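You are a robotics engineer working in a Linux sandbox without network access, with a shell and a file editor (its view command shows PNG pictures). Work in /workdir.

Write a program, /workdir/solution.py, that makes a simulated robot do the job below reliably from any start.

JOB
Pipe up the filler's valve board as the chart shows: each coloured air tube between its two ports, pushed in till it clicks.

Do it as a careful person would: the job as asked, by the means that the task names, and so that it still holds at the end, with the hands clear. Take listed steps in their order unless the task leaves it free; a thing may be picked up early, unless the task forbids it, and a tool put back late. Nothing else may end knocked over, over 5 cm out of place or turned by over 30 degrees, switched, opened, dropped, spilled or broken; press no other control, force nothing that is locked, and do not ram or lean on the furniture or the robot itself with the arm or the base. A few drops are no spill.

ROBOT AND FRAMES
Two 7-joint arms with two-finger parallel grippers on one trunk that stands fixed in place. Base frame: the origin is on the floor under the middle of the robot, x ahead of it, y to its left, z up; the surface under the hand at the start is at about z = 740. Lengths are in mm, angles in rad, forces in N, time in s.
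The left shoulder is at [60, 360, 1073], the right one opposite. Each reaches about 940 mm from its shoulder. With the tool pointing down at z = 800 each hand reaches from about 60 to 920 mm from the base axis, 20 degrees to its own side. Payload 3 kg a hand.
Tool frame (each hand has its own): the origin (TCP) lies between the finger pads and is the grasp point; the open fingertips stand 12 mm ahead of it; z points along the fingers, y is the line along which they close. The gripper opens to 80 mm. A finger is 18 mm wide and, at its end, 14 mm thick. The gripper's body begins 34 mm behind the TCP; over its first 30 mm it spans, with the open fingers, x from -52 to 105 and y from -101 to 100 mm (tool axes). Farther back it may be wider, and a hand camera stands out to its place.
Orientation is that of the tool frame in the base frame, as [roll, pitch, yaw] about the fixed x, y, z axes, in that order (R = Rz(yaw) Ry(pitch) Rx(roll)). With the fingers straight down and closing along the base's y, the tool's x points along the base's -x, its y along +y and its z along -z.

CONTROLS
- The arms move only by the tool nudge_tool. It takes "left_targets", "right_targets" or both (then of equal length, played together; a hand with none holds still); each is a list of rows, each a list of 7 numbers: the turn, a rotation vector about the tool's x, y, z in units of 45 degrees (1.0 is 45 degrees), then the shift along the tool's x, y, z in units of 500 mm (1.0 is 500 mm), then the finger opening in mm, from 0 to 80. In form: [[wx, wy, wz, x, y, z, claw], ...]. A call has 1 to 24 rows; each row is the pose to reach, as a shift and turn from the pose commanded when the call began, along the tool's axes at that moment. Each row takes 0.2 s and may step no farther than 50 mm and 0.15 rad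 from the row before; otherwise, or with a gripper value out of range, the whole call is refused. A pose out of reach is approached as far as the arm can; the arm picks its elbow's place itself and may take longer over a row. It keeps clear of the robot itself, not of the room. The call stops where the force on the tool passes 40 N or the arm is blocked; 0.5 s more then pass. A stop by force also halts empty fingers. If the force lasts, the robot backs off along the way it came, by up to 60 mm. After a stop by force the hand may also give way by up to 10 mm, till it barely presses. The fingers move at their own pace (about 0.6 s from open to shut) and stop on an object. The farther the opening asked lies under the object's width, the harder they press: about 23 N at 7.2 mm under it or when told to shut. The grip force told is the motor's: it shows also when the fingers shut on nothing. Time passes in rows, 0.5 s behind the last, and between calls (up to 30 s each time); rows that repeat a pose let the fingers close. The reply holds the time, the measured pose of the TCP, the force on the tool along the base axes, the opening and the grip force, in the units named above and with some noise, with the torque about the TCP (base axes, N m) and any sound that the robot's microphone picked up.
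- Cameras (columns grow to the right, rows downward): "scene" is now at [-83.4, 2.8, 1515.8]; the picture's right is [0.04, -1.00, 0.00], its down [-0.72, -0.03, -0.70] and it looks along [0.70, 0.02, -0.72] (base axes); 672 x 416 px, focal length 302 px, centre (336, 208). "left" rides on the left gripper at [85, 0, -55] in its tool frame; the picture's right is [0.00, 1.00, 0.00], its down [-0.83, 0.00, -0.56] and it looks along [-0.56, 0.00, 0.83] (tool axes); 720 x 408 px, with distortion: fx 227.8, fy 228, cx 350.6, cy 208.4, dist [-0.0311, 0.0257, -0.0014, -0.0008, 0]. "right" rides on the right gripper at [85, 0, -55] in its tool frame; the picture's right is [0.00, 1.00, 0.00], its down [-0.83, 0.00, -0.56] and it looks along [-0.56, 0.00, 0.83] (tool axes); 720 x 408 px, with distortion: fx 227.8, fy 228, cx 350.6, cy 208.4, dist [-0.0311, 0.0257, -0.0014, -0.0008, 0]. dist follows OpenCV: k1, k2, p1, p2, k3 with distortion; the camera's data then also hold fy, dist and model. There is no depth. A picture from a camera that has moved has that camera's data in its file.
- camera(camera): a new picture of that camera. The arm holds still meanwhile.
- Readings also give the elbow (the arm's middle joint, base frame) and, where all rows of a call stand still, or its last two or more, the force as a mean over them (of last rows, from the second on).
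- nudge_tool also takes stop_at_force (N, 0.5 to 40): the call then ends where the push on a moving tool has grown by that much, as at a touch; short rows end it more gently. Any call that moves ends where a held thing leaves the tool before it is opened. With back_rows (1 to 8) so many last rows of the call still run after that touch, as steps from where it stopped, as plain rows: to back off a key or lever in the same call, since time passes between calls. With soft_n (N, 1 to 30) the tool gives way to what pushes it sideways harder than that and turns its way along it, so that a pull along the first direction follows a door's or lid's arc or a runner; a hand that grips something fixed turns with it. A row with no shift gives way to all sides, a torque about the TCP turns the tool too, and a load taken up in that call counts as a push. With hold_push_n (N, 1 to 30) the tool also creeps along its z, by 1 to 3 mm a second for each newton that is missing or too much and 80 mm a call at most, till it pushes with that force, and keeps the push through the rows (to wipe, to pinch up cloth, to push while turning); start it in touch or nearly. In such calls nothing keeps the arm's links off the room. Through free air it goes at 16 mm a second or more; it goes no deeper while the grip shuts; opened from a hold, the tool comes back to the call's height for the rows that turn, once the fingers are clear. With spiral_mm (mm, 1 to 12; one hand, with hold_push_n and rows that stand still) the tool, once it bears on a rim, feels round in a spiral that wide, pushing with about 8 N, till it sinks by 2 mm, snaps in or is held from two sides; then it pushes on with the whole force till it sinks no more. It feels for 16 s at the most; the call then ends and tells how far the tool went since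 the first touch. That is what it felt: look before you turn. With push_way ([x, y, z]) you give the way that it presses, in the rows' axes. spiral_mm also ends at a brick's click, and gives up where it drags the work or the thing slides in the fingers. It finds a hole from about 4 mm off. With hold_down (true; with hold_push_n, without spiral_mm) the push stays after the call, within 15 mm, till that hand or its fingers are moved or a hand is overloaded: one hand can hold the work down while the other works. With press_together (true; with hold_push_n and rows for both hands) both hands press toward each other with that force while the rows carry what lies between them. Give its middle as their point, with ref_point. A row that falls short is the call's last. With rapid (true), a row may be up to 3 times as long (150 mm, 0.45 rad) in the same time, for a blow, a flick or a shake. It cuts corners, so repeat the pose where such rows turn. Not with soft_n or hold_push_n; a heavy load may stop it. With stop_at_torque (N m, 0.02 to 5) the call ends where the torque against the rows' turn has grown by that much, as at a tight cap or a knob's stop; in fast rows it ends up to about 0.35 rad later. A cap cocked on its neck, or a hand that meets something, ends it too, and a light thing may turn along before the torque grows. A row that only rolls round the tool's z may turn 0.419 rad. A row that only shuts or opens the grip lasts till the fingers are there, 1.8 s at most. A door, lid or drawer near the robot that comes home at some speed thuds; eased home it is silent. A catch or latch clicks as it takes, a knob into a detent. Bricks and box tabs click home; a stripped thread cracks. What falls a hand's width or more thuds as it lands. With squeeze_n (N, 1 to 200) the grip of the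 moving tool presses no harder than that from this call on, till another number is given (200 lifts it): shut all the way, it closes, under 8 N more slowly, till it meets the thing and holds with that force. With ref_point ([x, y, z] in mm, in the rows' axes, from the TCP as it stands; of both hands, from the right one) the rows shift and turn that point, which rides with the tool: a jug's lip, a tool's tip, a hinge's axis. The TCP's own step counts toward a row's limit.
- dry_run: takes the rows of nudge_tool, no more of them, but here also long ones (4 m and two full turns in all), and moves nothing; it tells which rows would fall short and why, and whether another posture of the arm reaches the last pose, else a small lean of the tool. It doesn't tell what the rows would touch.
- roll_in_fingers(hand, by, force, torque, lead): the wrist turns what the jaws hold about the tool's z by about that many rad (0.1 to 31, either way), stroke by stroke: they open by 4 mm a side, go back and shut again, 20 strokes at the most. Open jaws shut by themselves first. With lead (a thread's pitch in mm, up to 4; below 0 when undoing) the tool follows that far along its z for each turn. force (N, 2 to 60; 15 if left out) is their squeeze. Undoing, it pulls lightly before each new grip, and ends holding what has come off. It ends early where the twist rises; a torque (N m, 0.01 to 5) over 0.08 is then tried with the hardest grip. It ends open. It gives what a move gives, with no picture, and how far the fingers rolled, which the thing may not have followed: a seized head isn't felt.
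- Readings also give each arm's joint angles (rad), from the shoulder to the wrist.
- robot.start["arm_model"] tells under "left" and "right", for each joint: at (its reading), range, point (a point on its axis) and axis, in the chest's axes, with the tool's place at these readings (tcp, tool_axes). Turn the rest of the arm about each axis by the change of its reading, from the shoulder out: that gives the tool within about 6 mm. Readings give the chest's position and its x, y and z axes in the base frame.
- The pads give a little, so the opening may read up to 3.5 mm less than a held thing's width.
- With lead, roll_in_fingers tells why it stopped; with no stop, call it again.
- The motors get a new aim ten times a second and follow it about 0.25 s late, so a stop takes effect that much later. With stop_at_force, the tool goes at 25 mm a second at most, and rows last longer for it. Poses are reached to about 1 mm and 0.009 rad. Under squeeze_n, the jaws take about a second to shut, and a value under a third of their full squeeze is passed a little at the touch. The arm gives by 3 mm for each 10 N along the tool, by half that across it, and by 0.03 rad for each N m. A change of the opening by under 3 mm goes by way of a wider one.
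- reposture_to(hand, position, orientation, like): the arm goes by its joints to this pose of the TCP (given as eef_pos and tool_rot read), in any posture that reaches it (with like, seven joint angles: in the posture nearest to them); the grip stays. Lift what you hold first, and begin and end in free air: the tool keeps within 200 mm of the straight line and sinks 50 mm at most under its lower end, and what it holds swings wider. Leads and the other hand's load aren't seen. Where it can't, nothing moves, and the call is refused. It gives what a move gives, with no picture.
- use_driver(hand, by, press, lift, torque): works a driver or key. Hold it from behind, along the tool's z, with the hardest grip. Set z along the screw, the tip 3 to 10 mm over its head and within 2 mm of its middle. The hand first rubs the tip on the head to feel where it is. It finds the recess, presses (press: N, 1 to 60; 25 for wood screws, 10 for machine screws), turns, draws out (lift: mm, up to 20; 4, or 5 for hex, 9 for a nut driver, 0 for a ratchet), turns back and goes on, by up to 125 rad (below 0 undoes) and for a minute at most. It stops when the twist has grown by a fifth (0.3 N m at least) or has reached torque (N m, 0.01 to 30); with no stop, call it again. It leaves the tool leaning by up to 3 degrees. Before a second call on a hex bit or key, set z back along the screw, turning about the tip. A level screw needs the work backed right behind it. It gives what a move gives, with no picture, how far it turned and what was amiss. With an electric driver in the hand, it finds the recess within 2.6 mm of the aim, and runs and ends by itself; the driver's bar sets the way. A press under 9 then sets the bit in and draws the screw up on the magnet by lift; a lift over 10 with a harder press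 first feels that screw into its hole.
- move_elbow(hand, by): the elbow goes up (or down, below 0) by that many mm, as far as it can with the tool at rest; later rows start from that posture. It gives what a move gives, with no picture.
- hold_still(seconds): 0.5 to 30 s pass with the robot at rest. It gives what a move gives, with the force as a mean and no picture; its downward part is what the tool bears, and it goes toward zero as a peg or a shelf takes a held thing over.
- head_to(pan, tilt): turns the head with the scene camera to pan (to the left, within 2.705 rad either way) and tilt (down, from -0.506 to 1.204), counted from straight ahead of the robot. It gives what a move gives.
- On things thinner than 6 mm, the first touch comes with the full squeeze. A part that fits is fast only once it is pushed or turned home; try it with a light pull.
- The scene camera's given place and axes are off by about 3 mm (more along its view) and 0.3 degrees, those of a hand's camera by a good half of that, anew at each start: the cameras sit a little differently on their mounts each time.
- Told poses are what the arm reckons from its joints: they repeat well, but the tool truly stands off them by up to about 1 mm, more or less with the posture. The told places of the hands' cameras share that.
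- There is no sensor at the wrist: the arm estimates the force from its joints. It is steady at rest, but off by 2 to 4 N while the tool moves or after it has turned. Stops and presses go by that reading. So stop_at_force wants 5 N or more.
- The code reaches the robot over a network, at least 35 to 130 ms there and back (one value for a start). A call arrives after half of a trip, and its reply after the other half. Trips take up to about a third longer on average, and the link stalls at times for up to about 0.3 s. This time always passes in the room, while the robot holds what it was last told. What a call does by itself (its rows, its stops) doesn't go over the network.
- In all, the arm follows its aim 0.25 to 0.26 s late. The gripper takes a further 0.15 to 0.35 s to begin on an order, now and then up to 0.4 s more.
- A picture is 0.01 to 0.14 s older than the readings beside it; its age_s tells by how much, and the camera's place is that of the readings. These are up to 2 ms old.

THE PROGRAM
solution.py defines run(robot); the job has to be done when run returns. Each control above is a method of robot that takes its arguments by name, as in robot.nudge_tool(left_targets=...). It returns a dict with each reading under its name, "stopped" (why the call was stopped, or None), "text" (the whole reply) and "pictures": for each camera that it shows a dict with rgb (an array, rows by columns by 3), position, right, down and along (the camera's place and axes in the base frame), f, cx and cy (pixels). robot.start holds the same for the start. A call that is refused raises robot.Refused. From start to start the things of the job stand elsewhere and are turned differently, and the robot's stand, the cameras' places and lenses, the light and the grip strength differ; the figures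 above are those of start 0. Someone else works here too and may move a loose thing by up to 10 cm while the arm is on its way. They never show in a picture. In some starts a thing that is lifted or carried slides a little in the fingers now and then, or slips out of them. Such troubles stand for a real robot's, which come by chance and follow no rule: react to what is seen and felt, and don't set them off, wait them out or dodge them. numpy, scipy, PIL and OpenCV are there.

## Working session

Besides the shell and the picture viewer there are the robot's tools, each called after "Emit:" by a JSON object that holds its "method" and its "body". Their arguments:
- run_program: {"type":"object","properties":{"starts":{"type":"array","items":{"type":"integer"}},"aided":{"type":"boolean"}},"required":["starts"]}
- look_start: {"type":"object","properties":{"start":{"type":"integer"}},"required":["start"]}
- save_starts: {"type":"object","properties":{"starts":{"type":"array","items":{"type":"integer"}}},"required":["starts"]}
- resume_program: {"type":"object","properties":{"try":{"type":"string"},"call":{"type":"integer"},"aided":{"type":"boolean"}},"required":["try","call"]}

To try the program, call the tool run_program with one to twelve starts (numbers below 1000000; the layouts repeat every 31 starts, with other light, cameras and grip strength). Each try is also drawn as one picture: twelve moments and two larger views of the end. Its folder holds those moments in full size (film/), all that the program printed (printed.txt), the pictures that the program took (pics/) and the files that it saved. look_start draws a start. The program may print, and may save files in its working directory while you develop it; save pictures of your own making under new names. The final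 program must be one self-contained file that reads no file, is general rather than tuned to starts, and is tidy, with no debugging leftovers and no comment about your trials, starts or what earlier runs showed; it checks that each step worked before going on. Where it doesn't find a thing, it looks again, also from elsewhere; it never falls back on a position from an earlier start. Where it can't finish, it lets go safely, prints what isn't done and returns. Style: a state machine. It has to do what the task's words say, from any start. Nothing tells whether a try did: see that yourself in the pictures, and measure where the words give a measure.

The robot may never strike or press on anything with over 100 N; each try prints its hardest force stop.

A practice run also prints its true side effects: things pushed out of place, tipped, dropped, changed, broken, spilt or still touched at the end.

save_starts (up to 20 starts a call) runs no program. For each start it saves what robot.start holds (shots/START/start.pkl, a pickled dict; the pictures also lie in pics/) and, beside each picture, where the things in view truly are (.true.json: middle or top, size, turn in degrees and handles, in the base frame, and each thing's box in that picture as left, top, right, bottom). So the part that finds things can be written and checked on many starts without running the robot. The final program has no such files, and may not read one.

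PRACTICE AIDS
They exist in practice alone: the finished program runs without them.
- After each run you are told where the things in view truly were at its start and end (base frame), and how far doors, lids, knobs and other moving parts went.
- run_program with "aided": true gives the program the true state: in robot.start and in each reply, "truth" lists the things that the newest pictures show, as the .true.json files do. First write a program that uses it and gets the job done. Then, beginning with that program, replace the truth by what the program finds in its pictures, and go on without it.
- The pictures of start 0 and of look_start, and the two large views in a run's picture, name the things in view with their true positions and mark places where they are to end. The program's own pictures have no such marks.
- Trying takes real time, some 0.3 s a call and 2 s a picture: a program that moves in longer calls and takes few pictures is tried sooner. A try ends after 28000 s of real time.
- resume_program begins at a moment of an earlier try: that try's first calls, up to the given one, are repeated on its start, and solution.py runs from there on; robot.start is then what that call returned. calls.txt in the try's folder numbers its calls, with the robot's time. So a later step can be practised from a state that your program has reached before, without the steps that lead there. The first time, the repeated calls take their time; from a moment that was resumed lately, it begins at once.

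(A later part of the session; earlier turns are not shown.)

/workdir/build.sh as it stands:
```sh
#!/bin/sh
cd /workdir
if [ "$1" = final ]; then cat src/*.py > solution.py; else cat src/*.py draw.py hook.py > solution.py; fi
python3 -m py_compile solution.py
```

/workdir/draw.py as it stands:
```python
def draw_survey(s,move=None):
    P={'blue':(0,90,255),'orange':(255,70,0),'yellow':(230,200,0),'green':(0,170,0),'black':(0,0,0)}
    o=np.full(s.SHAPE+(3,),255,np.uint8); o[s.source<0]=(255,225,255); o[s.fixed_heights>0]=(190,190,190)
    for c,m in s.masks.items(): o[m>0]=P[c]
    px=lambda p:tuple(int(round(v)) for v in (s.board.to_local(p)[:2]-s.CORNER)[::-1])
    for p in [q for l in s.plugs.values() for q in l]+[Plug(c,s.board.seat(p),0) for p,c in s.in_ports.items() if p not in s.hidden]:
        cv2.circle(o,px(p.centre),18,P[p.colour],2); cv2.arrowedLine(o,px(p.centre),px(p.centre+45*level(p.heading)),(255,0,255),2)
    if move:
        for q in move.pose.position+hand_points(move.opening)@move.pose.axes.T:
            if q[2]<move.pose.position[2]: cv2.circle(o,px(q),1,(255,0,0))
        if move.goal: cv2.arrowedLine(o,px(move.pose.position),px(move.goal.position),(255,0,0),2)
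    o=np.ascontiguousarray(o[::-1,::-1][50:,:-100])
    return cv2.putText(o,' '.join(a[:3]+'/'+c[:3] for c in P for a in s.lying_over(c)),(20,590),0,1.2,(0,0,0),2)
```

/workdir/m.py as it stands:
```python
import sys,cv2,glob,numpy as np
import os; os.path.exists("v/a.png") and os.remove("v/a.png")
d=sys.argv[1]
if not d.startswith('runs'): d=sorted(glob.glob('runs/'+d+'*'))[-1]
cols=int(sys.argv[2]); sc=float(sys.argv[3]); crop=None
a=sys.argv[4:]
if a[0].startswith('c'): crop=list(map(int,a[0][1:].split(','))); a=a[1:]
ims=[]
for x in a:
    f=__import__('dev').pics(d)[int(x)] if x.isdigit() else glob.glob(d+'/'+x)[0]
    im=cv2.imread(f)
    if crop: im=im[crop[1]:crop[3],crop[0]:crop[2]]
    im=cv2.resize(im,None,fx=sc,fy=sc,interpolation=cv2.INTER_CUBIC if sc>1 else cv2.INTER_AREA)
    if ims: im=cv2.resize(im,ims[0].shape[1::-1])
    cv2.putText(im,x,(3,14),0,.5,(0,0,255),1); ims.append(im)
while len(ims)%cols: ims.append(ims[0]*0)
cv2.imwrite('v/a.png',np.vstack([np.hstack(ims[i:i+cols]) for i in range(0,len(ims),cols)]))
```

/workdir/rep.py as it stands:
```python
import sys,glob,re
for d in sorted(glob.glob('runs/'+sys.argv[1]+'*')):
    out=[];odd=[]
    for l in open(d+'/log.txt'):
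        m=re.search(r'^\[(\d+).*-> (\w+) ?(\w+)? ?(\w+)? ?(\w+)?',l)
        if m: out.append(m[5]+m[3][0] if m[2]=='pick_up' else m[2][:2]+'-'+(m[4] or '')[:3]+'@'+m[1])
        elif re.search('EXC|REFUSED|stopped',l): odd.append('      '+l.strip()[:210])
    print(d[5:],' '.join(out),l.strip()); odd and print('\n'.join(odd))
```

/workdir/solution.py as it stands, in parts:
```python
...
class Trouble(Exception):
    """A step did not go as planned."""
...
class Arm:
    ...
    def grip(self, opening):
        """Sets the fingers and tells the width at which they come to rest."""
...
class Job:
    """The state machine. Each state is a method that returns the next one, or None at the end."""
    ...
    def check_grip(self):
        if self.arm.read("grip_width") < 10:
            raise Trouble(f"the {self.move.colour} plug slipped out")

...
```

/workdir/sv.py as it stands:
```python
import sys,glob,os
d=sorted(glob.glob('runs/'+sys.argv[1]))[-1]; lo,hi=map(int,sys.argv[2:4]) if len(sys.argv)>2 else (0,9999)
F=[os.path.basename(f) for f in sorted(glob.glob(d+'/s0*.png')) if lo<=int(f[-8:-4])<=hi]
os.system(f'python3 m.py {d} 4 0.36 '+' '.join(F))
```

Emit:
{"method": "run_program", "body": {"starts": [95,97,99,101,103,105,107]}}

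```text
start 95: the program ran to its end; ended at 676 s after 413 calls; force stops 0; side effects: none; picture: runs/016_start95/film.png
truly, at the start (base frame, mm): blue air tube middle [510.0, 114.0, 744.0]; blue plug middle [503.0, 343.0, 747.0], turned -178.0 degrees; blue plug middle [561.0, -107.0, 748.0], turned 15.0 degrees; orange air tube middle [542.0, -55.0, 743.0]; orange plug middle [560.0, 173.0, 747.0], turned 176.0 degrees; orange plug middle [500.0, -282.0, 747.0], turned 167.0 degrees; yellow air tube middle [669.0, 162.0, 745.0]; yellow plug middle [635.0, 350.0, 747.0], turned -169.0 degrees; yellow plug middle [708.0, -25.0, 748.0], turned 7.0 degrees; green air tube middle [633.0, 32.0, 744.0]; green plug middle [623.0, 233.0, 747.0], turned 4.0 degrees; green plug middle [638.0, -168.0, 752.0], turned 159.0 degrees; black air tube middle [662.0, -104.0, 744.0]; black plug middle [721.0, 57.0, 747.0], turned 160.0 degrees; black plug middle [605.0, -265.0, 747.0], turned -19.0 degrees; cylinder middle [613.0, -390.0, 781.0], turned 90.0 degrees
truly, at the end (base frame, mm): blue air tube middle [638.0, 151.0, 758.0]; blue plug middle [745.0, 31.0, 778.0], turned 79.0 degrees; blue plug middle [745.0, 275.0, 778.0], turned 92.0 degrees; orange air tube middle [638.0, 77.0, 759.0]; orange plug middle [744.0, 200.0, 777.0], turned -72.0 degrees; orange plug middle [745.0, -45.0, 778.0], turned -94.0 degrees; yellow air tube middle [648.0, 62.0, 759.0]; yellow plug middle [744.0, 130.0, 778.0], turned 87.0 degrees; yellow plug middle [745.0, -7.0, 778.0], turned 88.0 degrees; green air tube middle [645.0, -166.0, 762.0]; green plug middle [744.0, -83.0, 778.0], turned -90.0 degrees; green plug middle [745.0, -253.0, 778.0], turned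 -90.0 degrees; black air tube middle [654.0, -156.0, 762.0]; black plug middle [745.0, -197.0, 778.0], turned 91.0 degrees; black plug middle [744.0, -121.0, 778.0], turned 109.0 degrees; check valve middle [547.0, -450.0, 763.0], turned 90.0 degrees
All ten plugs clicked home.

start 97: the program ran to its end; ended at 782 s after 465 calls; force stops 0; side effects: none; picture: runs/016_start97/film.png
truly, at the start (base frame, mm): blue air tube middle [497.0, 93.0, 743.0]; blue plug middle [491.0, 324.0, 747.0], turned -179.0 degrees; blue plug middle [505.0, -138.0, 747.0], turned 2.0 degrees; orange air tube middle [581.0, 69.0, 743.0]; orange plug middle [605.0, 299.0, 747.0], turned -6.0 degrees; orange plug middle [554.0, -160.0, 747.0], turned 173.0 degrees; yellow air tube middle [587.0, -64.0, 744.0]; yellow plug middle [600.0, 126.0, 747.0], turned -4.0 degrees; yellow plug middle [572.0, -254.0, 747.0], turned 175.0 degrees; green air tube middle [719.0, -51.0, 744.0]; green plug middle [730.0, 149.0, 747.0], turned -176.0 degrees; green plug middle [697.0, -250.0, 747.0], turned -3.0 degrees; black air tube middle [692.0, 42.0, 745.0]; black plug middle [660.0, 209.0, 747.0], turned -172.0 degrees; black plug middle [749.0, -119.0, 748.0], turned 22.0 degrees; cylinder middle [613.0, -390.0, 781.0], turned 90.0 degrees
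truly, at the end (base frame, mm): blue air tube middle [638.0, 151.0, 760.0]; blue plug middle [744.0, 31.0, 778.0], turned 61.0 degrees; blue plug middle [745.0, 275.0, 778.0], turned 97.0 degrees; orange air tube middle [638.0, 76.0, 757.0]; orange plug middle [744.0, 200.0, 778.0], turned -84.0 degrees; orange plug middle [744.0, -45.0, 777.0], turned -140.0 degrees; yellow air tube middle [648.0, 63.0, 759.0]; yellow plug middle [744.0, 130.0, 778.0], turned -95.0 degrees; yellow plug middle [745.0, -7.0, 778.0], turned 132.0 degrees; green air tube middle [647.0, -167.0, 761.0]; green plug middle [745.0, -253.0, 778.0], turned -90.0 degrees; green plug middle [744.0, -83.0, 778.0], turned -90.0 degrees; black air tube middle [655.0, -157.0, 765.0]; black plug middle [745.0, -121.0, 778.0], turned 91.0 degrees; black plug middle [745.0, -197.0, 778.0], turned 90.0 degrees; check valve middle [547.0, -450.0, 763.0], turned 90.0 degrees
All ten plugs clicked home.

start 99: the program ran to its end; ended at 846 s after 518 calls; force stops 0; side effects: none; picture: runs/016_start99/film.png
truly, at the start (base frame, mm): blue air tube middle [496.0, 21.0, 743.0]; blue plug middle [512.0, 252.0, 747.0], turned 176.0 degrees; blue plug middle [482.0, -209.0, 747.0], turned -3.0 degrees; orange air tube middle [565.0, 45.0, 743.0]; orange plug middle [571.0, 276.0, 747.0], turned -1.0 degrees; orange plug middle [557.0, -185.0, 747.0], turned 178.0 degrees; yellow air tube middle [637.0, 72.0, 744.0]; yellow plug middle [692.0, 254.0, 747.0], turned 140.0 degrees; yellow plug middle [587.0, -112.0, 747.0], turned 156.0 degrees; green air tube middle [639.0, 22.0, 745.0]; green plug middle [624.0, 222.0, 747.0], turned -177.0 degrees; green plug middle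 [645.0, -178.0, 747.0], turned -2.0 degrees; black air tube middle [706.0, -113.0, 744.0]; black plug middle [701.0, 57.0, 747.0], turned -179.0 degrees; black plug middle [713.0, -284.0, 747.0], turned 3.0 degrees; cylinder middle [613.0, -390.0, 781.0], turned 90.0 degrees
truly, at the end (base frame, mm): blue air tube middle [638.0, 151.0, 759.0]; blue plug middle [745.0, 31.0, 778.0], turned -24.0 degrees; blue plug middle [744.0, 275.0, 778.0], turned 96.0 degrees; orange air tube middle [638.0, 78.0, 758.0]; orange plug middle [745.0, 200.0, 778.0], turned 54.0 degrees; orange plug middle [745.0, -45.0, 778.0], turned -93.0 degrees; yellow air tube middle [648.0, 64.0, 759.0]; yellow plug middle [745.0, 130.0, 778.0], turned -89.0 degrees; yellow plug middle [744.0, -7.0, 778.0], turned -94.0 degrees; green air tube middle [646.0, -164.0, 758.0]; green plug middle [745.0, -253.0, 777.0], turned 74.0 degrees; green plug middle [745.0, -83.0, 778.0], turned 93.0 degrees; black air tube middle [653.0, -159.0, 768.0]; black plug middle [745.0, -197.0, 777.0], turned 91.0 degrees; black plug middle [744.0, -120.0, 778.0], turned 89.0 degrees; check valve middle [547.0, -450.0, 763.0], turned 90.0 degrees
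shift: the left hand fell short: stopped in row 20 (left hand): the force on the tool changed by as much as was asked; the commanded pose now lies on the row's line, as far along as the tool got
All ten plugs clicked home.

start 101: the program ran to its end; ended at 789 s after 494 calls; force stops 0; side effects: none; picture: runs/016_start101/film.png
truly, at the start (base frame, mm): blue air tube middle [481.0, 92.0, 743.0]; blue plug middle [463.0, 322.0, 747.0], turned -176.0 degrees; blue plug middle [501.0, -138.0, 747.0], turned 5.0 degrees; orange air tube middle [615.0, 136.0, 743.0]; orange plug middle [677.0, 359.0, 747.0], turned -15.0 degrees; orange plug middle [552.0, -86.0, 747.0], turned 164.0 degrees; yellow air tube middle [624.0, -28.0, 746.0]; yellow plug middle [525.0, 134.0, 748.0], turned 37.0 degrees; yellow plug middle [709.0, -198.0, 747.0], turned -149.0 degrees; green air tube middle [621.0, -10.0, 745.0]; green plug middle [686.0, 174.0, 747.0], turned 147.0 degrees; green plug middle [631.0, -205.0, 747.0], turned 14.0 degrees; black air tube middle [708.0, 56.0, 744.0]; black plug middle [699.0, 227.0, 747.0], turned -177.0 degrees; black plug middle [718.0, -114.0, 747.0], turned 4.0 degrees; cylinder middle [613.0, -340.0, 781.0], turned 90.0 degrees
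truly, at the end (base frame, mm): blue air tube middle [638.0, 203.0, 757.0]; blue plug middle [744.0, 81.0, 778.0], turned -61.0 degrees; blue plug middle [745.0, 325.0, 778.0], turned 97.0 degrees; orange air tube middle [638.0, 127.0, 759.0]; orange plug middle [745.0, 5.0, 778.0], turned 86.0 degrees; orange plug middle [744.0, 250.0, 778.0], turned 96.0 degrees; yellow air tube middle [648.0, 110.0, 763.0]; yellow plug middle [745.0, 43.0, 778.0], turned -91.0 degrees; yellow plug middle [744.0, 180.0, 778.0], turned -90.0 degrees; green air tube middle [646.0, -118.0, 761.0]; green plug middle [744.0, -203.0, 778.0], turned -89.0 degrees; green plug middle [745.0, -33.0, 778.0], turned -90.0 degrees; black air tube middle [655.0, -108.0, 763.0]; black plug middle [745.0, -71.0, 778.0], turned -74.0 degrees; black plug middle [745.0, -147.0, 779.0], turned -59.0 degrees; check valve middle [547.0, -460.0, 763.0], turned 90.0 degrees
All ten plugs clicked home.

start 103: the program ran to its end; ended at 792 s after 487 calls; force stops 0; side effects: none; picture: runs/016_start103/film.png
truly, at the start (base frame, mm): blue air tube middle [503.0, -83.0, 743.0]; blue plug middle [513.0, 148.0, 747.0], turned 177.0 degrees; blue plug middle [494.0, -313.0, 747.0], turned -2.0 degrees; orange air tube middle [557.0, -3.0, 743.0]; orange plug middle [565.0, 228.0, 747.0], turned -2.0 degrees; orange plug middle [547.0, -233.0, 747.0], turned 177.0 degrees; yellow air tube middle [724.0, -37.0, 744.0]; yellow plug middle [726.0, 153.0, 747.0], turned 0.0 degrees; yellow plug middle [721.0, -228.0, 747.0], turned 179.0 degrees; green air tube middle [640.0, -5.0, 744.0]; green plug middle [635.0, 196.0, 747.0], turned -179.0 degrees; green plug middle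 [647.0, -205.0, 747.0], turned 2.0 degrees; black air tube middle [697.0, 6.0, 744.0]; black plug middle [689.0, 177.0, 747.0], turned -178.0 degrees; black plug middle [707.0, -164.0, 747.0], turned 4.0 degrees; cylinder middle [613.0, -390.0, 781.0], turned 90.0 degrees
truly, at the end (base frame, mm): blue air tube middle [638.0, 151.0, 760.0]; blue plug middle [745.0, 31.0, 778.0], turned -76.0 degrees; blue plug middle [745.0, 275.0, 778.0], turned -151.0 degrees; orange air tube middle [638.0, 77.0, 757.0]; orange plug middle [744.0, 200.0, 778.0], turned -77.0 degrees; orange plug middle [745.0, -45.0, 778.0], turned -125.0 degrees; yellow air tube middle [652.0, 70.0, 760.0]; yellow plug middle [744.0, 130.0, 778.0], turned 75.0 degrees; yellow plug middle [745.0, -7.0, 779.0], turned 39.0 degrees; green air tube middle [645.0, -167.0, 761.0]; green plug middle [745.0, -83.0, 778.0], turned -91.0 degrees; green plug middle [744.0, -253.0, 778.0], turned -89.0 degrees; black air tube middle [655.0, -157.0, 761.0]; black plug middle [745.0, -120.0, 778.0], turned -90.0 degrees; black plug middle [744.0, -197.0, 778.0], turned -91.0 degrees; check valve middle [547.0, -450.0, 763.0], turned 90.0 degrees
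All ten plugs clicked home.

start 105: the program ran to its end; ended at 717 s after 447 calls; force stops 0; side effects: none; picture: runs/016_start105/film.png
truly, at the start (base frame, mm): blue air tube middle [545.0, 154.0, 743.0]; blue plug middle [574.0, 382.0, 747.0], turned 173.0 degrees; blue plug middle [518.0, -76.0, 747.0], turned -6.0 degrees; orange air tube middle [562.0, 39.0, 744.0]; orange plug middle [518.0, 264.0, 748.0], turned 6.0 degrees; orange plug middle [579.0, -191.0, 747.0], turned -178.0 degrees; yellow air tube middle [604.0, 146.0, 744.0]; yellow plug middle [617.0, 336.0, 747.0], turned -3.0 degrees; yellow plug middle [590.0, -44.0, 747.0], turned 175.0 degrees; green air tube middle [680.0, -51.0, 744.0]; green plug middle [635.0, 145.0, 747.0], turned -168.0 degrees; green plug middle [727.0, -246.0, 747.0], turned 14.0 degrees; black air tube middle [681.0, 82.0, 745.0]; black plug middle [694.0, 252.0, 747.0], turned 176.0 degrees; black plug middle [671.0, -88.0, 748.0], turned -6.0 degrees; cylinder middle [613.0, -340.0, 781.0], turned 90.0 degrees
truly, at the end (base frame, mm): blue air tube middle [638.0, 201.0, 758.0]; blue plug middle [744.0, 81.0, 778.0], turned -89.0 degrees; blue plug middle [744.0, 325.0, 777.0], turned 110.0 degrees; orange air tube middle [639.0, 126.0, 757.0]; orange plug middle [745.0, 5.0, 778.0], turned -89.0 degrees; orange plug middle [744.0, 250.0, 778.0], turned -94.0 degrees; yellow air tube middle [648.0, 111.0, 759.0]; yellow plug middle [745.0, 43.0, 778.0], turned -89.0 degrees; yellow plug middle [744.0, 180.0, 777.0], turned -97.0 degrees; green air tube middle [647.0, -110.0, 758.0]; green plug middle [745.0, -33.0, 778.0], turned -105.0 degrees; green plug middle [744.0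, -203.0, 778.0], turned -95.0 degrees; black air tube middle [655.0, -108.0, 762.0]; black plug middle [744.0, -71.0, 777.0], turned 88.0 degrees; black plug middle [744.0, -147.0, 778.0], turned 91.0 degrees; check valve middle [547.0, -460.0, 763.0], turned 90.0 degrees
All ten plugs clicked home.

start 107: the program ran to its end; ended at 800 s after 473 calls; force stops 0; side effects: none; picture: runs/016_start107/film.png
truly, at the start (base frame, mm): blue air tube middle [500.0, 8.0, 743.0]; blue plug middle [513.0, 239.0, 747.0], turned 176.0 degrees; blue plug middle [488.0, -222.0, 747.0], turned -3.0 degrees; orange air tube middle [539.0, 100.0, 743.0]; orange plug middle [514.0, 329.0, 747.0], turned 7.0 degrees; orange plug middle [563.0, -130.0, 747.0], turned -174.0 degrees; yellow air tube middle [625.0, 97.0, 744.0]; yellow plug middle [633.0, 287.0, 747.0], turned -2.0 degrees; yellow plug middle [615.0, -94.0, 747.0], turned 177.0 degrees; green air tube middle [644.0, -69.0, 744.0]; green plug middle [637.0, 132.0, 747.0], turned -178.0 degrees; green plug middle [653.0, -269.0, 747.0], turned 3.0 degrees; black air tube middle [717.0, 52.0, 744.0]; black plug middle [715.0, 222.0, 747.0], turned -179.0 degrees; black plug middle [721.0, -119.0, 747.0], turned 2.0 degrees; cylinder middle [613.0, -340.0, 781.0], turned 90.0 degrees
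truly, at the end (base frame, mm): blue air tube middle [638.0, 201.0, 759.0]; blue plug middle [744.0, 81.0, 778.0], turned 56.0 degrees; blue plug middle [744.0, 325.0, 778.0], turned 96.0 degrees; orange air tube middle [638.0, 126.0, 757.0]; orange plug middle [744.0, 5.0, 778.0], turned -87.0 degrees; orange plug middle [744.0, 250.0, 778.0], turned 98.0 degrees; yellow air tube middle [649.0, 111.0, 759.0]; yellow plug middle [745.0, 43.0, 778.0], turned -88.0 degrees; yellow plug middle [744.0, 180.0, 778.0], turned -98.0 degrees; green air tube middle [645.0, -117.0, 759.0]; green plug middle [744.0, -33.0, 778.0], turned 73.0 degrees; green plug middle [744.0, -203.0, 778.0], turned -101.0 degrees; black air tube middle [654.0, -108.0, 762.0]; black plug middle [744.0, -71.0, 778.0], turned -56.0 degrees; black plug middle [745.0, -147.0, 778.0], turned -91.0 degrees; check valve middle [547.0, -460.0, 763.0], turned 90.0 degrees
All ten plugs clicked home.
```

```bash
cd /workdir && python3 rep.py 016
```

```text
016_start101 sh-ora@43 sh-gre@68 ra-bla@94 5l Cr 4r Dr sh-ora@253 1l Rl 2l Bl 3l Al fi-0@492 [494 789]    finish done 10
016_start103 sh-gre@43 ra-bla@67 sh-bla@87 ra-yel@111 Bl 2r 5r Cr 4r Dr 3r Al 1l Rl fi-0@485 [487 792]    finish done 10
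016_start105 sh-yel@44 ra-bla@69 5l Cr 4l Dr 2l Bl 3l Al 1l Rl fi-0@445 [447 717]    finish done 10
016_start107 sh-yel@43 ra-bla@68 5l Cr 4l sh-gre@194 Dr 2l Bl 3l Al 1l Rl fi-0@471 [473 800]    finish done 10
016_start95 Bl 2r 5r Cr 4l Dr 1l Rl sh-ora@319 3r Al fi-0@411 [413 676]    finish done 10
016_start97 ra-gre@43 sh-bla@63 sh-gre@87 4r Dr 5r Cr 2r Bl 3r Al 1l Rl fi-0@463 [465 782]    finish done 10
016_start99 sh-gre@43 ra-bla@67 sh-bla@87 sh-yel@111 2r Bl 4r Dr Al sh-ora@309 3r 5r Cr 1l Rl fi-0@516 [518 846]    finish done 10
      [318 526]    nudge_tool stopped: row 20 (left hand): the force on the tool changed by as much as was asked [] [(([408.7,  59.9, 793.8]), ([-2.8,  6.1,  2.2]))]
      [318 526] shift EXC Trouble("the left hand fell short: stopped in row 20 (left hand): the force on the tool changed by as much as was asked; the commanded pose now lies on the row's line, as far along as the to
      [388 636]    nudge_tool stopped: row 3 (right hand): it sank and bears again, or is held from two sides [] [(([ 741.9, -121.2,  783.6]), ([-1.9,  0.9,  0.7]))]
      [393 648]    nudge_tool stopped: row 3 (right hand): it sank and bears again, or is held from two sides [] [(([ 740.3, -122.4,  791.9]), ([-4.5,  3.2,  2.8]))]
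```

View /workdir/runs/016_start99/film.png

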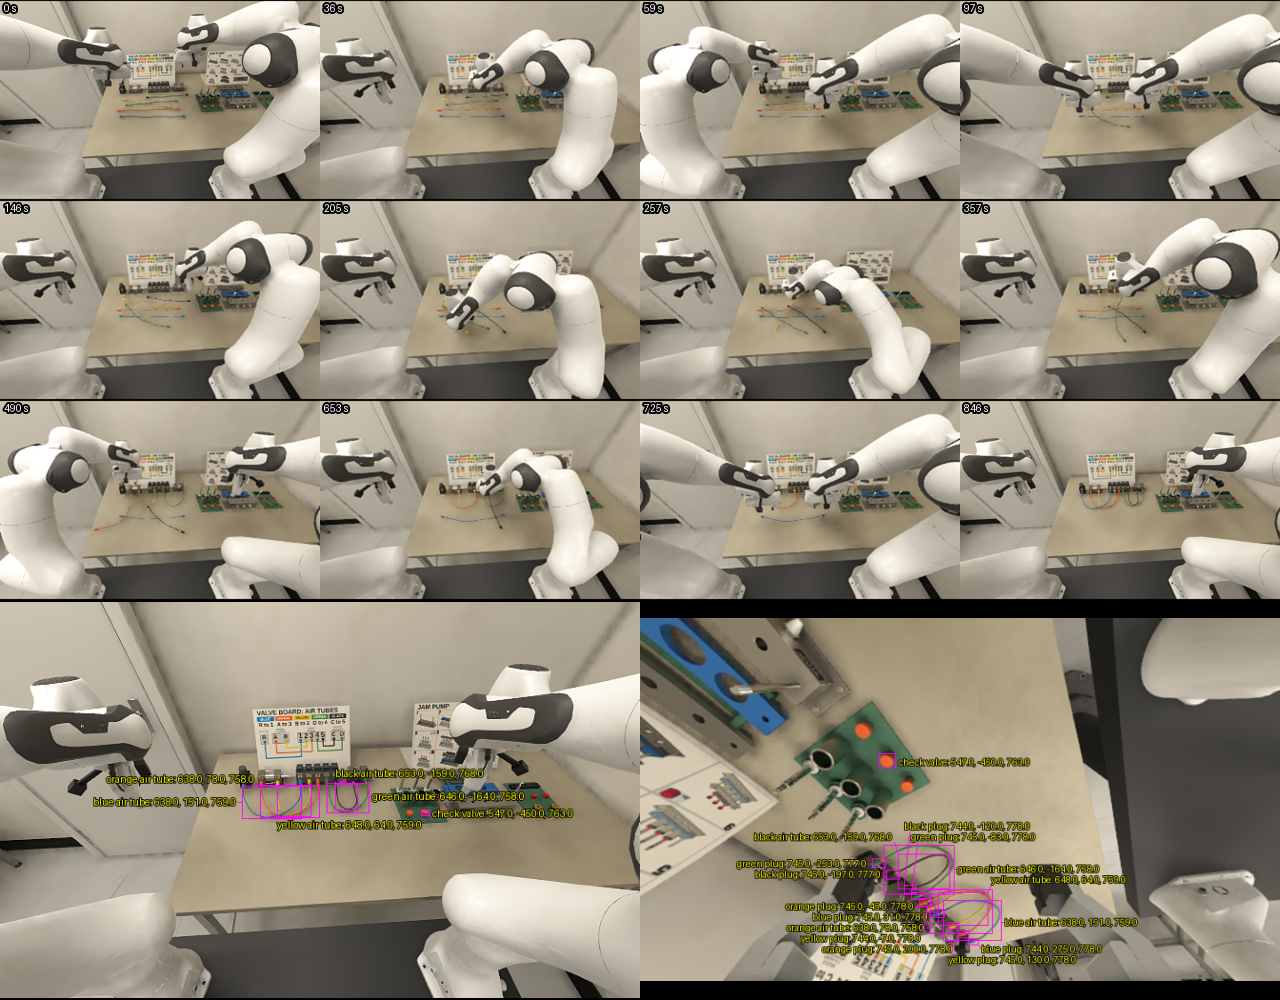

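```bash
cd /workdir && awk -F'[][ ]' '$2>=285 && $2<=402' runs/016_start99/log.txt | cut -c1-170 | grep -v 'stopped'; ls runs/016_start99/film; df -h /workdir | tail -1; du -sh runs
```

```text
[289 469]    spot [358. -24. 748.]
[290 469]   held [ 3.   0.4 -8.3] s0.78 w13.6 
[293 476]    snap
[295 478]   pull True [741.9 199.9 786.2] t21 {'snap'}
[309 500] in 2B4DA hidden  lying 10201 -> shift left orange None [421. 354. 754.] h106 t0 18 [408.  15. 754.] h196 t0 cpu 0.1
[323 534]    recover done 5
[333 548] in 2B4DA hidden  lying 10201 -> pick_up right orange 3 [334.  31. 756.] h-172 t20 32  cpu 0.0
[348 570]   held [ 3.  -0.8 -8.3] s0.78 w13.9 
[351 576]    snap
[353 579]   pull True [741.4 -45.2 786.3] t21 {'snap'}
[367 601] in 2B4DA3 hidden  lying 00201 -> pick_up right black 5 [ 352. -181.  756.] h-122 t20 32  cpu 0.1
[384 628]    spot [ 406. -151.  748.]
[385 628]   held [ 3.5  0.2 -8.3] s0.27 w13.9 
[390 640]   pull False [ 723.9 -121.2  783.6] t21 set()
[395 652]   pull False [ 722.3 -122.4  791.9] t30 set()
[398 658]    snap
[400 660]   pull True [ 744.1 -121.2  787.2] t11 {'snap'}
00_0s.png
01_36s.png
02_59s.png
03_97s.png
04_146s.png
05_205s.png
06_257s.png
07_357s.png
08_490s.png
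09_653s.png
10_725s.png
11_846s.png
/dev/vda        252G  3.3G   78G   4% /
1.8G	runs
```

```bash
cd /workdir && cat > inject.py <<'E'


# ---- fault injection (practice only) ----
Job.MOST_TROUBLES=14; Job.MOST_MOVES=45
_oc=Job.carry; _N={'lay_out':0,'bend_round':0,'k':0,'s':None}
def _count(name):
    old=getattr(Job,name)
    def f(self):
        _N[name]+=1; _N['k']=0; _N['s']=name
        return old(self)
    f.__name__=name; setattr(Job,name,f)
_count('lay_out'); _count('bend_round')
_F={('lay_out',1,5):'raise',('lay_out',3,1):'drop',('lay_out',5,3):'raise',('lay_out',7,3):'drop',('bend_round',2,1):'drop'}
def _carry(self,goal,slowly=False):
    _oc(self,goal,slowly); _N['k']+=1
    f=_F.get((_N['s'],_N[_N['s']],_N['k']))
    if f=='raise': raise Trouble('injected')
    if f=='drop':
        self.arm.grip(30); self.arm.grip(0); self.check_grip()
Job.carry=_carry
E
./build.sh && cat inject.py >> solution.py
```

```text
(no output)
```

Emit:
{"method": "run_program", "body": {"starts": [109,110,111,112,116,119], "aided": true}}

```text
start 109: the program ran to its end; ended at 1033 s after 631 calls; force stops 0; side effects: none; picture: runs/017_start109/film.png
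truly, at the start (base frame, mm): blue air tube middle [543.0, 124.0, 743.0]; blue plug middle [571.0, 353.0, 747.0], turned 175.0 degrees; blue plug middle [517.0, -105.0, 747.0], turned -6.0 degrees; orange air tube middle [541.0, 4.0, 745.0]; orange plug middle [509.0, 229.0, 747.0], turned 20.0 degrees; orange plug middle [532.0, -226.0, 747.0], turned 178.0 degrees; yellow air tube middle [649.0, 166.0, 744.0]; yellow plug middle [686.0, 353.0, 747.0], turned -11.0 degrees; yellow plug middle [610.0, -21.0, 747.0], turned 168.0 degrees; green air tube middle [666.0, -91.0, 744.0]; green plug middle [662.0, 109.0, 747.0], turned -179.0 degrees; green plug middle [672.0, -292.0, 747.0], turned 2.0 degrees; black air tube middle [708.0, -18.0, 744.0]; black plug middle [704.0, 153.0, 747.0], turned -179.0 degrees; black plug middle [713.0, -189.0, 747.0], turned 2.0 degrees; cylinder middle [613.0, -390.0, 781.0], turned 90.0 degrees
truly, at the end (base frame, mm): blue air tube middle [638.0, 152.0, 759.0]; blue plug middle [745.0, 31.0, 778.0], turned -84.0 degrees; blue plug middle [745.0, 275.0, 778.0], turned -93.0 degrees; orange air tube middle [639.0, 76.0, 761.0]; orange plug middle [744.0, 200.0, 778.0], turned 90.0 degrees; orange plug middle [745.0, -45.0, 778.0], turned 90.0 degrees; yellow air tube middle [648.0, 65.0, 760.0]; yellow plug middle [745.0, 130.0, 778.0], turned 45.0 degrees; yellow plug middle [745.0, -6.0, 778.0], turned 55.0 degrees; green air tube middle [646.0, -170.0, 762.0]; green plug middle [744.0, -83.0, 778.0], turned -89.0 degrees; green plug middle [745.0, -253.0, 778.0], turned -91.0 degrees; black air tube middle [656.0, -158.0, 763.0]; black plug middle [745.0, -197.0, 779.0], turned -97.0 degrees; black plug middle [745.0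, -120.0, 778.0], turned -146.0 degrees; check valve middle [547.0, -450.0, 763.0], turned 90.0 degrees
lay_out: injected
lay_out: the green plug slipped out
bend_round: the yellow plug slipped out
lay_out: injected
lay_out: the orange plug slipped out
All ten plugs clicked home.

start 110: the program ran to its end; ended at 1017 s after 644 calls; force stops 0; side effects: none; picture: runs/017_start110/film.png
truly, at the start (base frame, mm): blue air tube middle [550.0, 159.0, 744.0]; blue plug middle [579.0, 388.0, 747.0], turned 172.0 degrees; blue plug middle [516.0, -69.0, 748.0], turned -25.0 degrees; orange air tube middle [524.0, 12.0, 743.0]; orange plug middle [486.0, 240.0, 747.0], turned 10.0 degrees; orange plug middle [558.0, -216.0, 747.0], turned -173.0 degrees; yellow air tube middle [625.0, 101.0, 746.0]; yellow plug middle [647.0, 290.0, 747.0], turned 176.0 degrees; yellow plug middle [593.0, -87.0, 748.0], turned -16.0 degrees; green air tube middle [595.0, 25.0, 744.0]; green plug middle [518.0, 205.0, 748.0], turned 31.0 degrees; green plug middle [605.0, -171.0, 747.0], turned 173.0 degrees; black air tube middle [698.0, 22.0, 744.0]; black plug middle [717.0, 192.0, 747.0], turned 174.0 degrees; black plug middle [682.0, -148.0, 747.0], turned -5.0 degrees; cylinder middle [613.0, -340.0, 781.0], turned 90.0 degrees
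truly, at the end (base frame, mm): blue air tube middle [638.0, 202.0, 756.0]; blue plug middle [745.0, 82.0, 777.0], turned 80.0 degrees; blue plug middle [745.0, 325.0, 778.0], turned 91.0 degrees; orange air tube middle [638.0, 127.0, 758.0]; orange plug middle [744.0, 5.0, 777.0], turned 76.0 degrees; orange plug middle [744.0, 250.0, 778.0], turned 92.0 degrees; yellow air tube middle [647.0, 113.0, 765.0]; yellow plug middle [745.0, 43.0, 778.0], turned 91.0 degrees; yellow plug middle [745.0, 180.0, 778.0], turned 90.0 degrees; green air tube middle [646.0, -116.0, 759.0]; green plug middle [745.0, -33.0, 778.0], turned 91.0 degrees; green plug middle [745.0, -203.0, 778.0], turned -92.0 degrees; black air tube middle [655.0, -109.0, 767.0]; black plug middle [745.0, -147.0, 777.0], turned -91.0 degrees; black plug middle [745.0, -71.0, 778.0], turned -90.0 degrees; check valve middle [547.0, -460.0, 763.0], turned 90.0 degrees
lay_out: injected
lay_out: the green plug slipped out
bend_round: the blue plug slipped out
lay_out: injected
lay_out: the yellow plug slipped out
All ten plugs clicked home.

start 111: the program ran to its end; ended at 1110 s after 678 calls; force stops 0; side effects: wj blue tube a on the floor; wj blue tube b on the floor; picture: runs/017_start111/film.png
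truly, at the start (base frame, mm): blue air tube middle [489.0, -7.0, 743.0]; blue plug middle [523.0, 221.0, 747.0], turned 171.0 degrees; blue plug middle [457.0, -236.0, 747.0], turned -8.0 degrees; orange air tube middle [556.0, 71.0, 743.0]; orange plug middle [622.0, 292.0, 747.0], turned -14.0 degrees; orange plug middle [497.0, -151.0, 747.0], turned 169.0 degrees; yellow air tube middle [592.0, 94.0, 745.0]; yellow plug middle [532.0, 272.0, 747.0], turned -151.0 degrees; yellow plug middle [602.0, -94.0, 747.0], turned -6.0 degrees; green air tube middle [740.0, -148.0, 744.0]; green plug middle [713.0, 51.0, 747.0], turned -173.0 degrees; green plug middle [768.0, -347.0, 747.0], turned 9.0 degrees; black air tube middle [691.0, -77.0, 744.0]; black plug middle [670.0, 92.0, 747.0], turned -173.0 degrees; black plug middle [714.0, -246.0, 747.0], turned 8.0 degrees; cylinder middle [613.0, -390.0, 781.0], turned 90.0 degrees
truly, at the end (base frame, mm): blue air tube middle [418.0, 535.0, 5.0]; orange air tube middle [638.0, 79.0, 757.0]; orange plug middle [744.0, 200.0, 778.0], turned 30.0 degrees; orange plug middle [744.0, -45.0, 778.0], turned -98.0 degrees; yellow air tube middle [652.0, 71.0, 760.0]; yellow plug middle [744.0, 130.0, 777.0], turned -61.0 degrees; yellow plug middle [745.0, -6.0, 778.0], turned -87.0 degrees; green air tube middle [645.0, -166.0, 759.0]; green plug middle [745.0, -82.0, 778.0], turned -91.0 degrees; green plug middle [745.0, -253.0, 777.0], turned -93.0 degrees; black air tube middle [653.0, -161.0, 768.0]; black plug middle [745.0, -121.0, 777.0], turned -95.0 degrees; black plug middle [745.0, -197.0, 778.0], turned -90.0 degrees; check valve middle [547.0, -450.0, 763.0], turned 90.0 degrees; check valve middle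 [547.0, -390.0, 763.0], turned 90.0 degrees; check valve middle [547.0, -510.0, 763.0], turned 90.0 degrees
lay_out: injected
lay_out: the yellow plug slipped out
bend_round: the orange plug slipped out
lay_out: injected
lay_out: the blue plug slipped out
Not done: blue into port R, blue into port 1

start 112: the program ran to its end; ended at 1216 s after 767 calls; force stops 0; side effects: none; picture: runs/017_start112/film.png
truly, at the start (base frame, mm): blue air tube middle [477.0, -60.0, 743.0]; blue plug middle [434.0, 167.0, 747.0], turned -170.0 degrees; blue plug middle [521.0, -286.0, 747.0], turned 12.0 degrees; orange air tube middle [574.0, -30.0, 743.0]; orange plug middle [568.0, 201.0, 747.0], turned 2.0 degrees; orange plug middle [578.0, -261.0, 747.0], turned -179.0 degrees; yellow air tube middle [614.0, 32.0, 744.0]; yellow plug middle [613.0, 223.0, 747.0], turned 3.0 degrees; yellow plug middle [615.0, -158.0, 747.0], turned 178.0 degrees; green air tube middle [702.0, -80.0, 744.0]; green plug middle [728.0, 119.0, 747.0], turned 171.0 degrees; green plug middle [673.0, -279.0, 747.0], turned -8.0 degrees; black air tube middle [672.0, 87.0, 744.0]; black plug middle [714.0, 250.0, 747.0], turned 175.0 degrees; black plug middle [598.0, -66.0, 748.0], turned -40.0 degrees; check valve middle [547.0, -390.0, 763.0], turned 90.0 degrees
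truly, at the end (base frame, mm): blue air tube middle [637.0, 151.0, 761.0]; blue plug middle [744.0, 31.0, 777.0], turned -66.0 degrees; blue plug middle [744.0, 275.0, 778.0], turned 98.0 degrees; orange air tube middle [638.0, 78.0, 758.0]; orange plug middle [744.0, 200.0, 778.0], turned -86.0 degrees; orange plug middle [743.0, -45.0, 778.0], turned -83.0 degrees; yellow air tube middle [648.0, 60.0, 763.0]; yellow plug middle [744.0, 130.0, 778.0], turned 90.0 degrees; yellow plug middle [744.0, -7.0, 778.0], turned 89.0 degrees; green air tube middle [646.0, -165.0, 758.0]; green plug middle [744.0, -253.0, 778.0], turned -86.0 degrees; green plug middle [745.0, -83.0, 778.0], turned -93.0 degrees; black air tube middle [654.0, -158.0, 766.0]; black plug middle [744.0, -120.0, 778.0], turned -92.0 degrees; black plug middle [745.0, -197.0, 779.0], turned -88.0 degrees; check valve middle [547.0, -450.0, 763.0], turned 90.0 degrees
lay_out: injected
lay_out: the yellow plug slipped out
bend_round: the black plug slipped out
lay_out: injected
lay_out: the yellow plug slipped out
All ten plugs clicked home.

start 116: the program ran to its end; ended at 1135 s after 756 calls; force stops 0; side effects: wj blue tube a on the floor; wj blue tube b on the floor; picture: runs/017_start116/film.png
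truly, at the start (base frame, mm): blue air tube middle [586.0, -84.0, 743.0]; blue plug middle [533.0, 141.0, 747.0], turned -167.0 degrees; blue plug middle [645.0, -307.0, 747.0], turned 18.0 degrees; orange air tube middle [516.0, -5.0, 743.0]; orange plug middle [475.0, 222.0, 747.0], turned 11.0 degrees; orange plug middle [556.0, -232.0, 747.0], turned -170.0 degrees; yellow air tube middle [665.0, 64.0, 745.0]; yellow plug middle [716.0, 248.0, 747.0], turned -19.0 degrees; yellow plug middle [631.0, -123.0, 747.0], turned 175.0 degrees; green air tube middle [674.0, -68.0, 744.0]; green plug middle [632.0, 129.0, 747.0], turned 13.0 degrees; green plug middle [712.0, -265.0, 747.0], turned -171.0 degrees; black air tube middle [680.0, -43.0, 745.0]; black plug middle [719.0, 124.0, 747.0], turned -14.0 degrees; black plug middle [634.0, -207.0, 747.0], turned 165.0 degrees; check valve middle [547.0, -390.0, 763.0], turned 90.0 degrees
truly, at the end (base frame, mm): orange air tube middle [638.0, 78.0, 758.0]; orange plug middle [745.0, 200.0, 778.0], turned -85.0 degrees; orange plug middle [745.0, -45.0, 778.0], turned -88.0 degrees; yellow air tube middle [648.0, 64.0, 760.0]; yellow plug middle [744.0, 130.0, 779.0], turned 106.0 degrees; yellow plug middle [745.0, -7.0, 778.0], turned 95.0 degrees; green air tube middle [646.0, -169.0, 761.0]; green plug middle [744.0, -253.0, 778.0], turned -90.0 degrees; green plug middle [744.0, -83.0, 778.0], turned -90.0 degrees; black air tube middle [654.0, -157.0, 765.0]; black plug middle [745.0, -197.0, 778.0], turned -85.0 degrees; black plug middle [744.0, -121.0, 778.0], turned -93.0 degrees; check valve middle [547.0, -450.0, 763.0], turned 90.0 degrees; check valve middle [547.0, -390.0, 763.0], turned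 90.0 degrees; check valve middle [547.0, -510.0, 763.0], turned 90.0 degrees; cylinder middle [613.0, -450.0, 781.0], turned 90.0 degrees
lay_out: injected
lay_out: the black plug slipped out
bend_round: the green plug slipped out
lay_out: injected
lay_out: the orange plug slipped out
Not done: blue into port R, blue into port 1

start 119: the program ran to its end; ended at 1237 s after 724 calls; force stops 0; side effects: none; picture: runs/017_start119/film.png
truly, at the start (base frame, mm): blue air tube middle [539.0, 80.0, 743.0]; blue plug middle [568.0, 309.0, 747.0], turned 172.0 degrees; blue plug middle [512.0, -149.0, 747.0], turned -6.0 degrees; orange air tube middle [610.0, 16.0, 744.0]; orange plug middle [616.0, 247.0, 748.0], turned -173.0 degrees; orange plug middle [595.0, -214.0, 747.0], turned -8.0 degrees; yellow air tube middle [595.0, 136.0, 744.0]; yellow plug middle [657.0, 317.0, 747.0], turned -22.0 degrees; yellow plug middle [537.0, -45.0, 747.0], turned 161.0 degrees; green air tube middle [681.0, -119.0, 746.0]; green plug middle [745.0, 70.0, 748.0], turned 160.0 degrees; green plug middle [645.0, -315.0, 748.0], turned -8.0 degrees; black air tube middle [695.0, -41.0, 744.0]; black plug middle [678.0, 129.0, 747.0], turned -177.0 degrees; black plug middle [718.0, -210.0, 747.0], turned 7.0 degrees; cylinder middle [613.0, -390.0, 781.0], turned 90.0 degrees
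truly, at the end (base frame, mm): blue air tube middle [638.0, 150.0, 759.0]; blue plug middle [745.0, 31.0, 778.0], turned 71.0 degrees; blue plug middle [745.0, 275.0, 778.0], turned 92.0 degrees; orange air tube middle [638.0, 79.0, 760.0]; orange plug middle [745.0, 200.0, 778.0], turned -92.0 degrees; orange plug middle [744.0, -45.0, 777.0], turned -85.0 degrees; yellow air tube middle [648.0, 63.0, 760.0]; yellow plug middle [744.0, 130.0, 778.0], turned 73.0 degrees; yellow plug middle [745.0, -7.0, 778.0], turned -94.0 degrees; green air tube middle [646.0, -167.0, 759.0]; green plug middle [745.0, -253.0, 778.0], turned 90.0 degrees; green plug middle [744.0, -83.0, 778.0], turned -123.0 degrees; black air tube middle [655.0, -161.0, 765.0]; black plug middle [744.0, -197.0, 779.0], turned -91.0 degrees; black plug middle [744.0, -121.0, 778.0], turned -91.0 degrees; check valve middle [547.0, -450.0, 763.0], turned 90.0 degrees
lay_out: injected
lay_out: the black plug slipped out
bend_round: the orange plug slipped out
lay_out: injected
insert: the black plug did not go into port 5
lay_out: the black plug slipped out
All ten plugs clicked home.
```

```bash
cd /workdir && python3 rep.py 017 | grep -v 'injected\|slipped out' | cut -c1-260
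```

```text
017_start109 ra-gre@43 sh-gre@64 ra-bla@88 5r 5r Cr 4r 2r sh-yel@274 Bl Bl Al 4l Dr Al 1l Rl 3r Al fi-0@629 [631 1033]    finish done 10
      [225 369]    nudge_tool stopped:  ['heard: thud'] [(([ 428.9, -172.6, 1039.8]), ([-0.9, -1.2, -2.2]))]
      [309 503]    nudge_tool stopped:  ['heard: thud'] [(([545.5, 103.9, 840. ]), ([ 2. ,  0.4, -0.9]))]
      [474 779]    nudge_tool stopped:  ['heard: thud'] [(([ 438. ,   12.6, 1237.2]), ([9.8, 1.2, 0. ]))]
017_start110 sh-yel@43 ra-bla@68 5l 5r Cr 4r sh-yel@217 1l sh-blu@280 Rl Rl 2l 4l Dr 2l 2l Bl 3l Al fi-0@642 [644 1017]    finish done 10
      [204 325]    nudge_tool stopped:  ['heard: thud'] [(([ 519.4, -144.4, 1039.6]), ([-1.1,  1.3, -3.3]))]
      [316 503]    nudge_tool stopped:  ['heard: thud'] [(([500.2, 276.4, 840.4]), ([ 0.9, -0.6, -0.9]))]
      [484 768]    nudge_tool stopped:  ['heard: thud'] [(([ 460.4,  114.6, 1157.5]), ([ 2.6, -2.4,  1.3]))]
017_start111 ra-bla@43 sh-yel@63 sh-bla@87 ra-gre@111 4r 4r Dr Bl Al sh-ora@299 3r sh-ora@347 3r 1l sh-blu@439 Bl 2r 1l su-0@563 su-0@571 5r Cr su-0@652 su-0@660 su-0@668 fi-0@676 [678 1110]    finish done 8
      [250 419]    nudge_tool stopped:  ['heard: thud'] [(([ 419.7,  164.2, 1024.9]), ([-1. ,  0.6, -2.6]))]
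      [551 922]    nudge_tool stopped:  ['heard: thud'] [(([ 448.4,  229.9, 1237.3]), ([ 0.4, -0.2, -2.4]))]
      [552 924]    nudge_tool stopped:  ['heard: thud, thud'] [(([ 448.4,  229.9, 1237.3]), ([ 0.4, -0.1, -2.6]))]
017_start112 ra-gre@43 sh-gre@64 sh-bla@88 2r 4r Dr Bl 5r Cr sh-bla@303 Cr Al Al 3r sh-yel@462 2r Bl sh-yel@522 sh-yel@547 2r sh-yel@609 Bl 1l Rl sh-blu@708 Rl fi-0@765 [767 1216]    finish done 10
      [228 359]    nudge_tool stopped:  ['heard: thud'] [(([ 364.1,   67.5, 1025.3]), ([-8.5,  0.7, -2. ]))]
      [290 458]    nudge_tool stopped:  ['heard: thud'] [(([ 568.2, -231.1,  839.8]), ([ 0.4, -1.1,  0.2]))]
      [500 796]    nudge_tool stopped:  ['heard: thud'] [(([ 450.1,   17.1, 1157.6]), ([-0.2,  0. ,  0. ]))]
017_start116 sh-bla@43 sh-bla@67 sh-yel@91 sh-gre@115 4r 2r sh-yel@209 Bl 5r sh-gre@292 sh-gre@316 4r Dr sh-gre@400 Dr 1l su-0@493 su-0@501 5r Cr su-0@579 su-0@587 Al su-0@622 su-0@630 Al su-0@642 su-0@653 Al 3r su-0@730 su-0@738 su-0@746 fi-0@754 [756 1136]  
      [220 352]    nudge_tool stopped: row 8 (left hand): the force on the tool changed by as much as was asked [] [(([544.3, 149.9, 766.7]), ([ 0.4, -1.8,  2.1]))]
      [279 439]    nudge_tool stopped:  ['heard: thud'] [(([427.3, -63.4, 995. ]), ([-3.5,  0.2, -1.7]))]
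      [387 610]    nudge_tool stopped:  ['heard: thud'] [(([ 534.1, -220.4,  839.7]), ([-3.3,  0.2,  0. ]))]
      [481 756]    nudge_tool stopped:  ['heard: thud, thud'] [(([658.1, 250.9, 797.8]), ([-2.1, -1.3, -1.8]))]
      [610 942]    nudge_tool stopped:  ['heard: thud'] [(([ 448.6,    0.3, 1237.3]), ([ 0.3, -0.1, -4.8]))]
017_start119 sh-ora@43 ra-bla@67 sh-gre@87 5r Bl 2r 5r Al 3r sh-ora@306 3r 5r 5r 5r 5r Cr sh-gre@558 1l Rl 4r Dr fi-0@722 [724 1237]    finish done 10
      [232 390]    nudge_tool stopped:  ['heard: thud'] [(([ 410.5, -142.4,  995.5]), ([-0.2, -2. , -0.1]))]
      [293 492]    nudge_tool stopped:  ['heard: thud'] [(([500.6,   4.2, 839.8]), ([-0.2, -0.5,  0.1]))]
      [428 733]    nudge_tool stopped: row 3 (right hand): it sank and bears again, or is held from two sides [] [(([ 740. , -123.8,  794.8]), ([-0.7,  0.5, -0.3]))]
      [435 760] insert EXC Trouble('the black plug did not go into port 5') [ 724. -120.  784.] h-0 t12 w 14.1
      [469 816]    nudge_tool stopped:  ['heard: thud'] [(([ 489.7, -120.5, 1117.1]), ([-0.3, -0.7, -1.9]))]
```

```bash
cd /workdir && awk -F'[][ ]' '$2>=455 && $2<=495' runs/017_start116/log.txt | cut -c1-200; awk -F'[][ ]' '$2>=400 && $2<=452' runs/017_start119/log.txt | cut -c1-200;  awk -F'[][ ]' '$2>=570 && $2<=670' runs/017_start116/log.txt | cut -c1-160; sed -n '478,486p' runs/017_start116/calls.txt; python3 sv.py 017_start116 455 665
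```

```text
[457 719] in 2B4D hidden  lying 20202 -> pick_up left blue 1 [523. 135. 756.] h109 t20 32  cpu 0.2
[472 743] lay_out EXC Trouble('injected') [ 470.  251. 1238.] h-45 t20 w 13.7
[481 756]    nudge_tool stopped:  ['heard: thud, thud'] [(([658.1, 250.9, 797.8]), ([-2.1, -1.3, -1.8]))]
[482 758]    recover done 4
[493 774] in 2B4D hidden  lying 20002 -> survey_table cpu 0.1
[403 673] in B2A3 hidden  lying 00222 -> pick_up right black 5 [ 665. -110.  756.] h-10 t20 32  cpu 0.2
[419 701]    spot [ 404. -121.  748.]
[420 701]   held [-0.1 -0.2 -8.3] s0.35 w14.3 err [-3.2  0.3 -2.6] tilt 79
[425 725]   pull False [ 722.2 -120.2  788.2] t21 set()
[428 733]    nudge_tool stopped: row 3 (right hand): it sank and bears again, or is held from two sides [] [(([ 740. , -123.8,  794.8]), ([-0.7,  0.5, -0.3]))]
[430 736]   pull False [ 722.  -123.8  794.8] t31 set()
[435 760]   pull False [ 724.4 -120.1  784.4] t12 set()
[435 760] insert EXC Trouble('the black plug did not go into port 5') [ 724. -120.  784.] h-0 t12 w 14.1
[442 771]    recover done 4
[579 901] in 2B4D5C hidden  lying 20000 -> survey_table cpu 0.0
[587 908] in 2B4D5C hidden  lying 20000 -> survey_table cpu 0.0
[596 920] in 2B4D5C hidden  lying 20000 -> pick_up left orange A [388. 191. 756.] h117 t20 32  cpu 0.2
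[610 942]    nudge_tool stopped:  ['heard: thud'] [(([ 448.6,    0.3, 1237.3]), ([ 0.3, -0.1, -4.8]))]
[611 944] lay_out EXC Trouble('the orange plug slipped out') [ 448.    0. 1238.] h39 t20 w 0.0
[612 945]    recover done 6
[622 958] in 2B4D5C hidden  lying 10000 -> survey_table cpu 0.0
[630 966] in 2B4D5C hidden  lying 10000 -> survey_table cpu 0.0
[639 976] in 2B4D5C hidden  lying 20000 -> pick_up left orange A [227. -39. 756.] h121 t20 32  cpu 0.1
[642 980] in 2B4D5C hidden  lying 20000 -> survey_table cpu 0.0
[653 994] in 2B4D5C hidden  lying 10000 -> survey_table cpu 0.0
[662 1006] in 2B4D5C hidden  lying 20000 -> pick_up left orange A [529. -35. 756.] h69 t20 32  cpu 0.1
478 750.9 s reposture_to
479 753.6 s nudge_tool
480 755.0 s nudge_tool
481 756.5 s nudge_tool
482 757.9 s nudge_tool
483 760.0 s nudge_tool
484 762.6 s reposture_to
485 764.1 s reposture_to
486 766.6 s reposture_to
```

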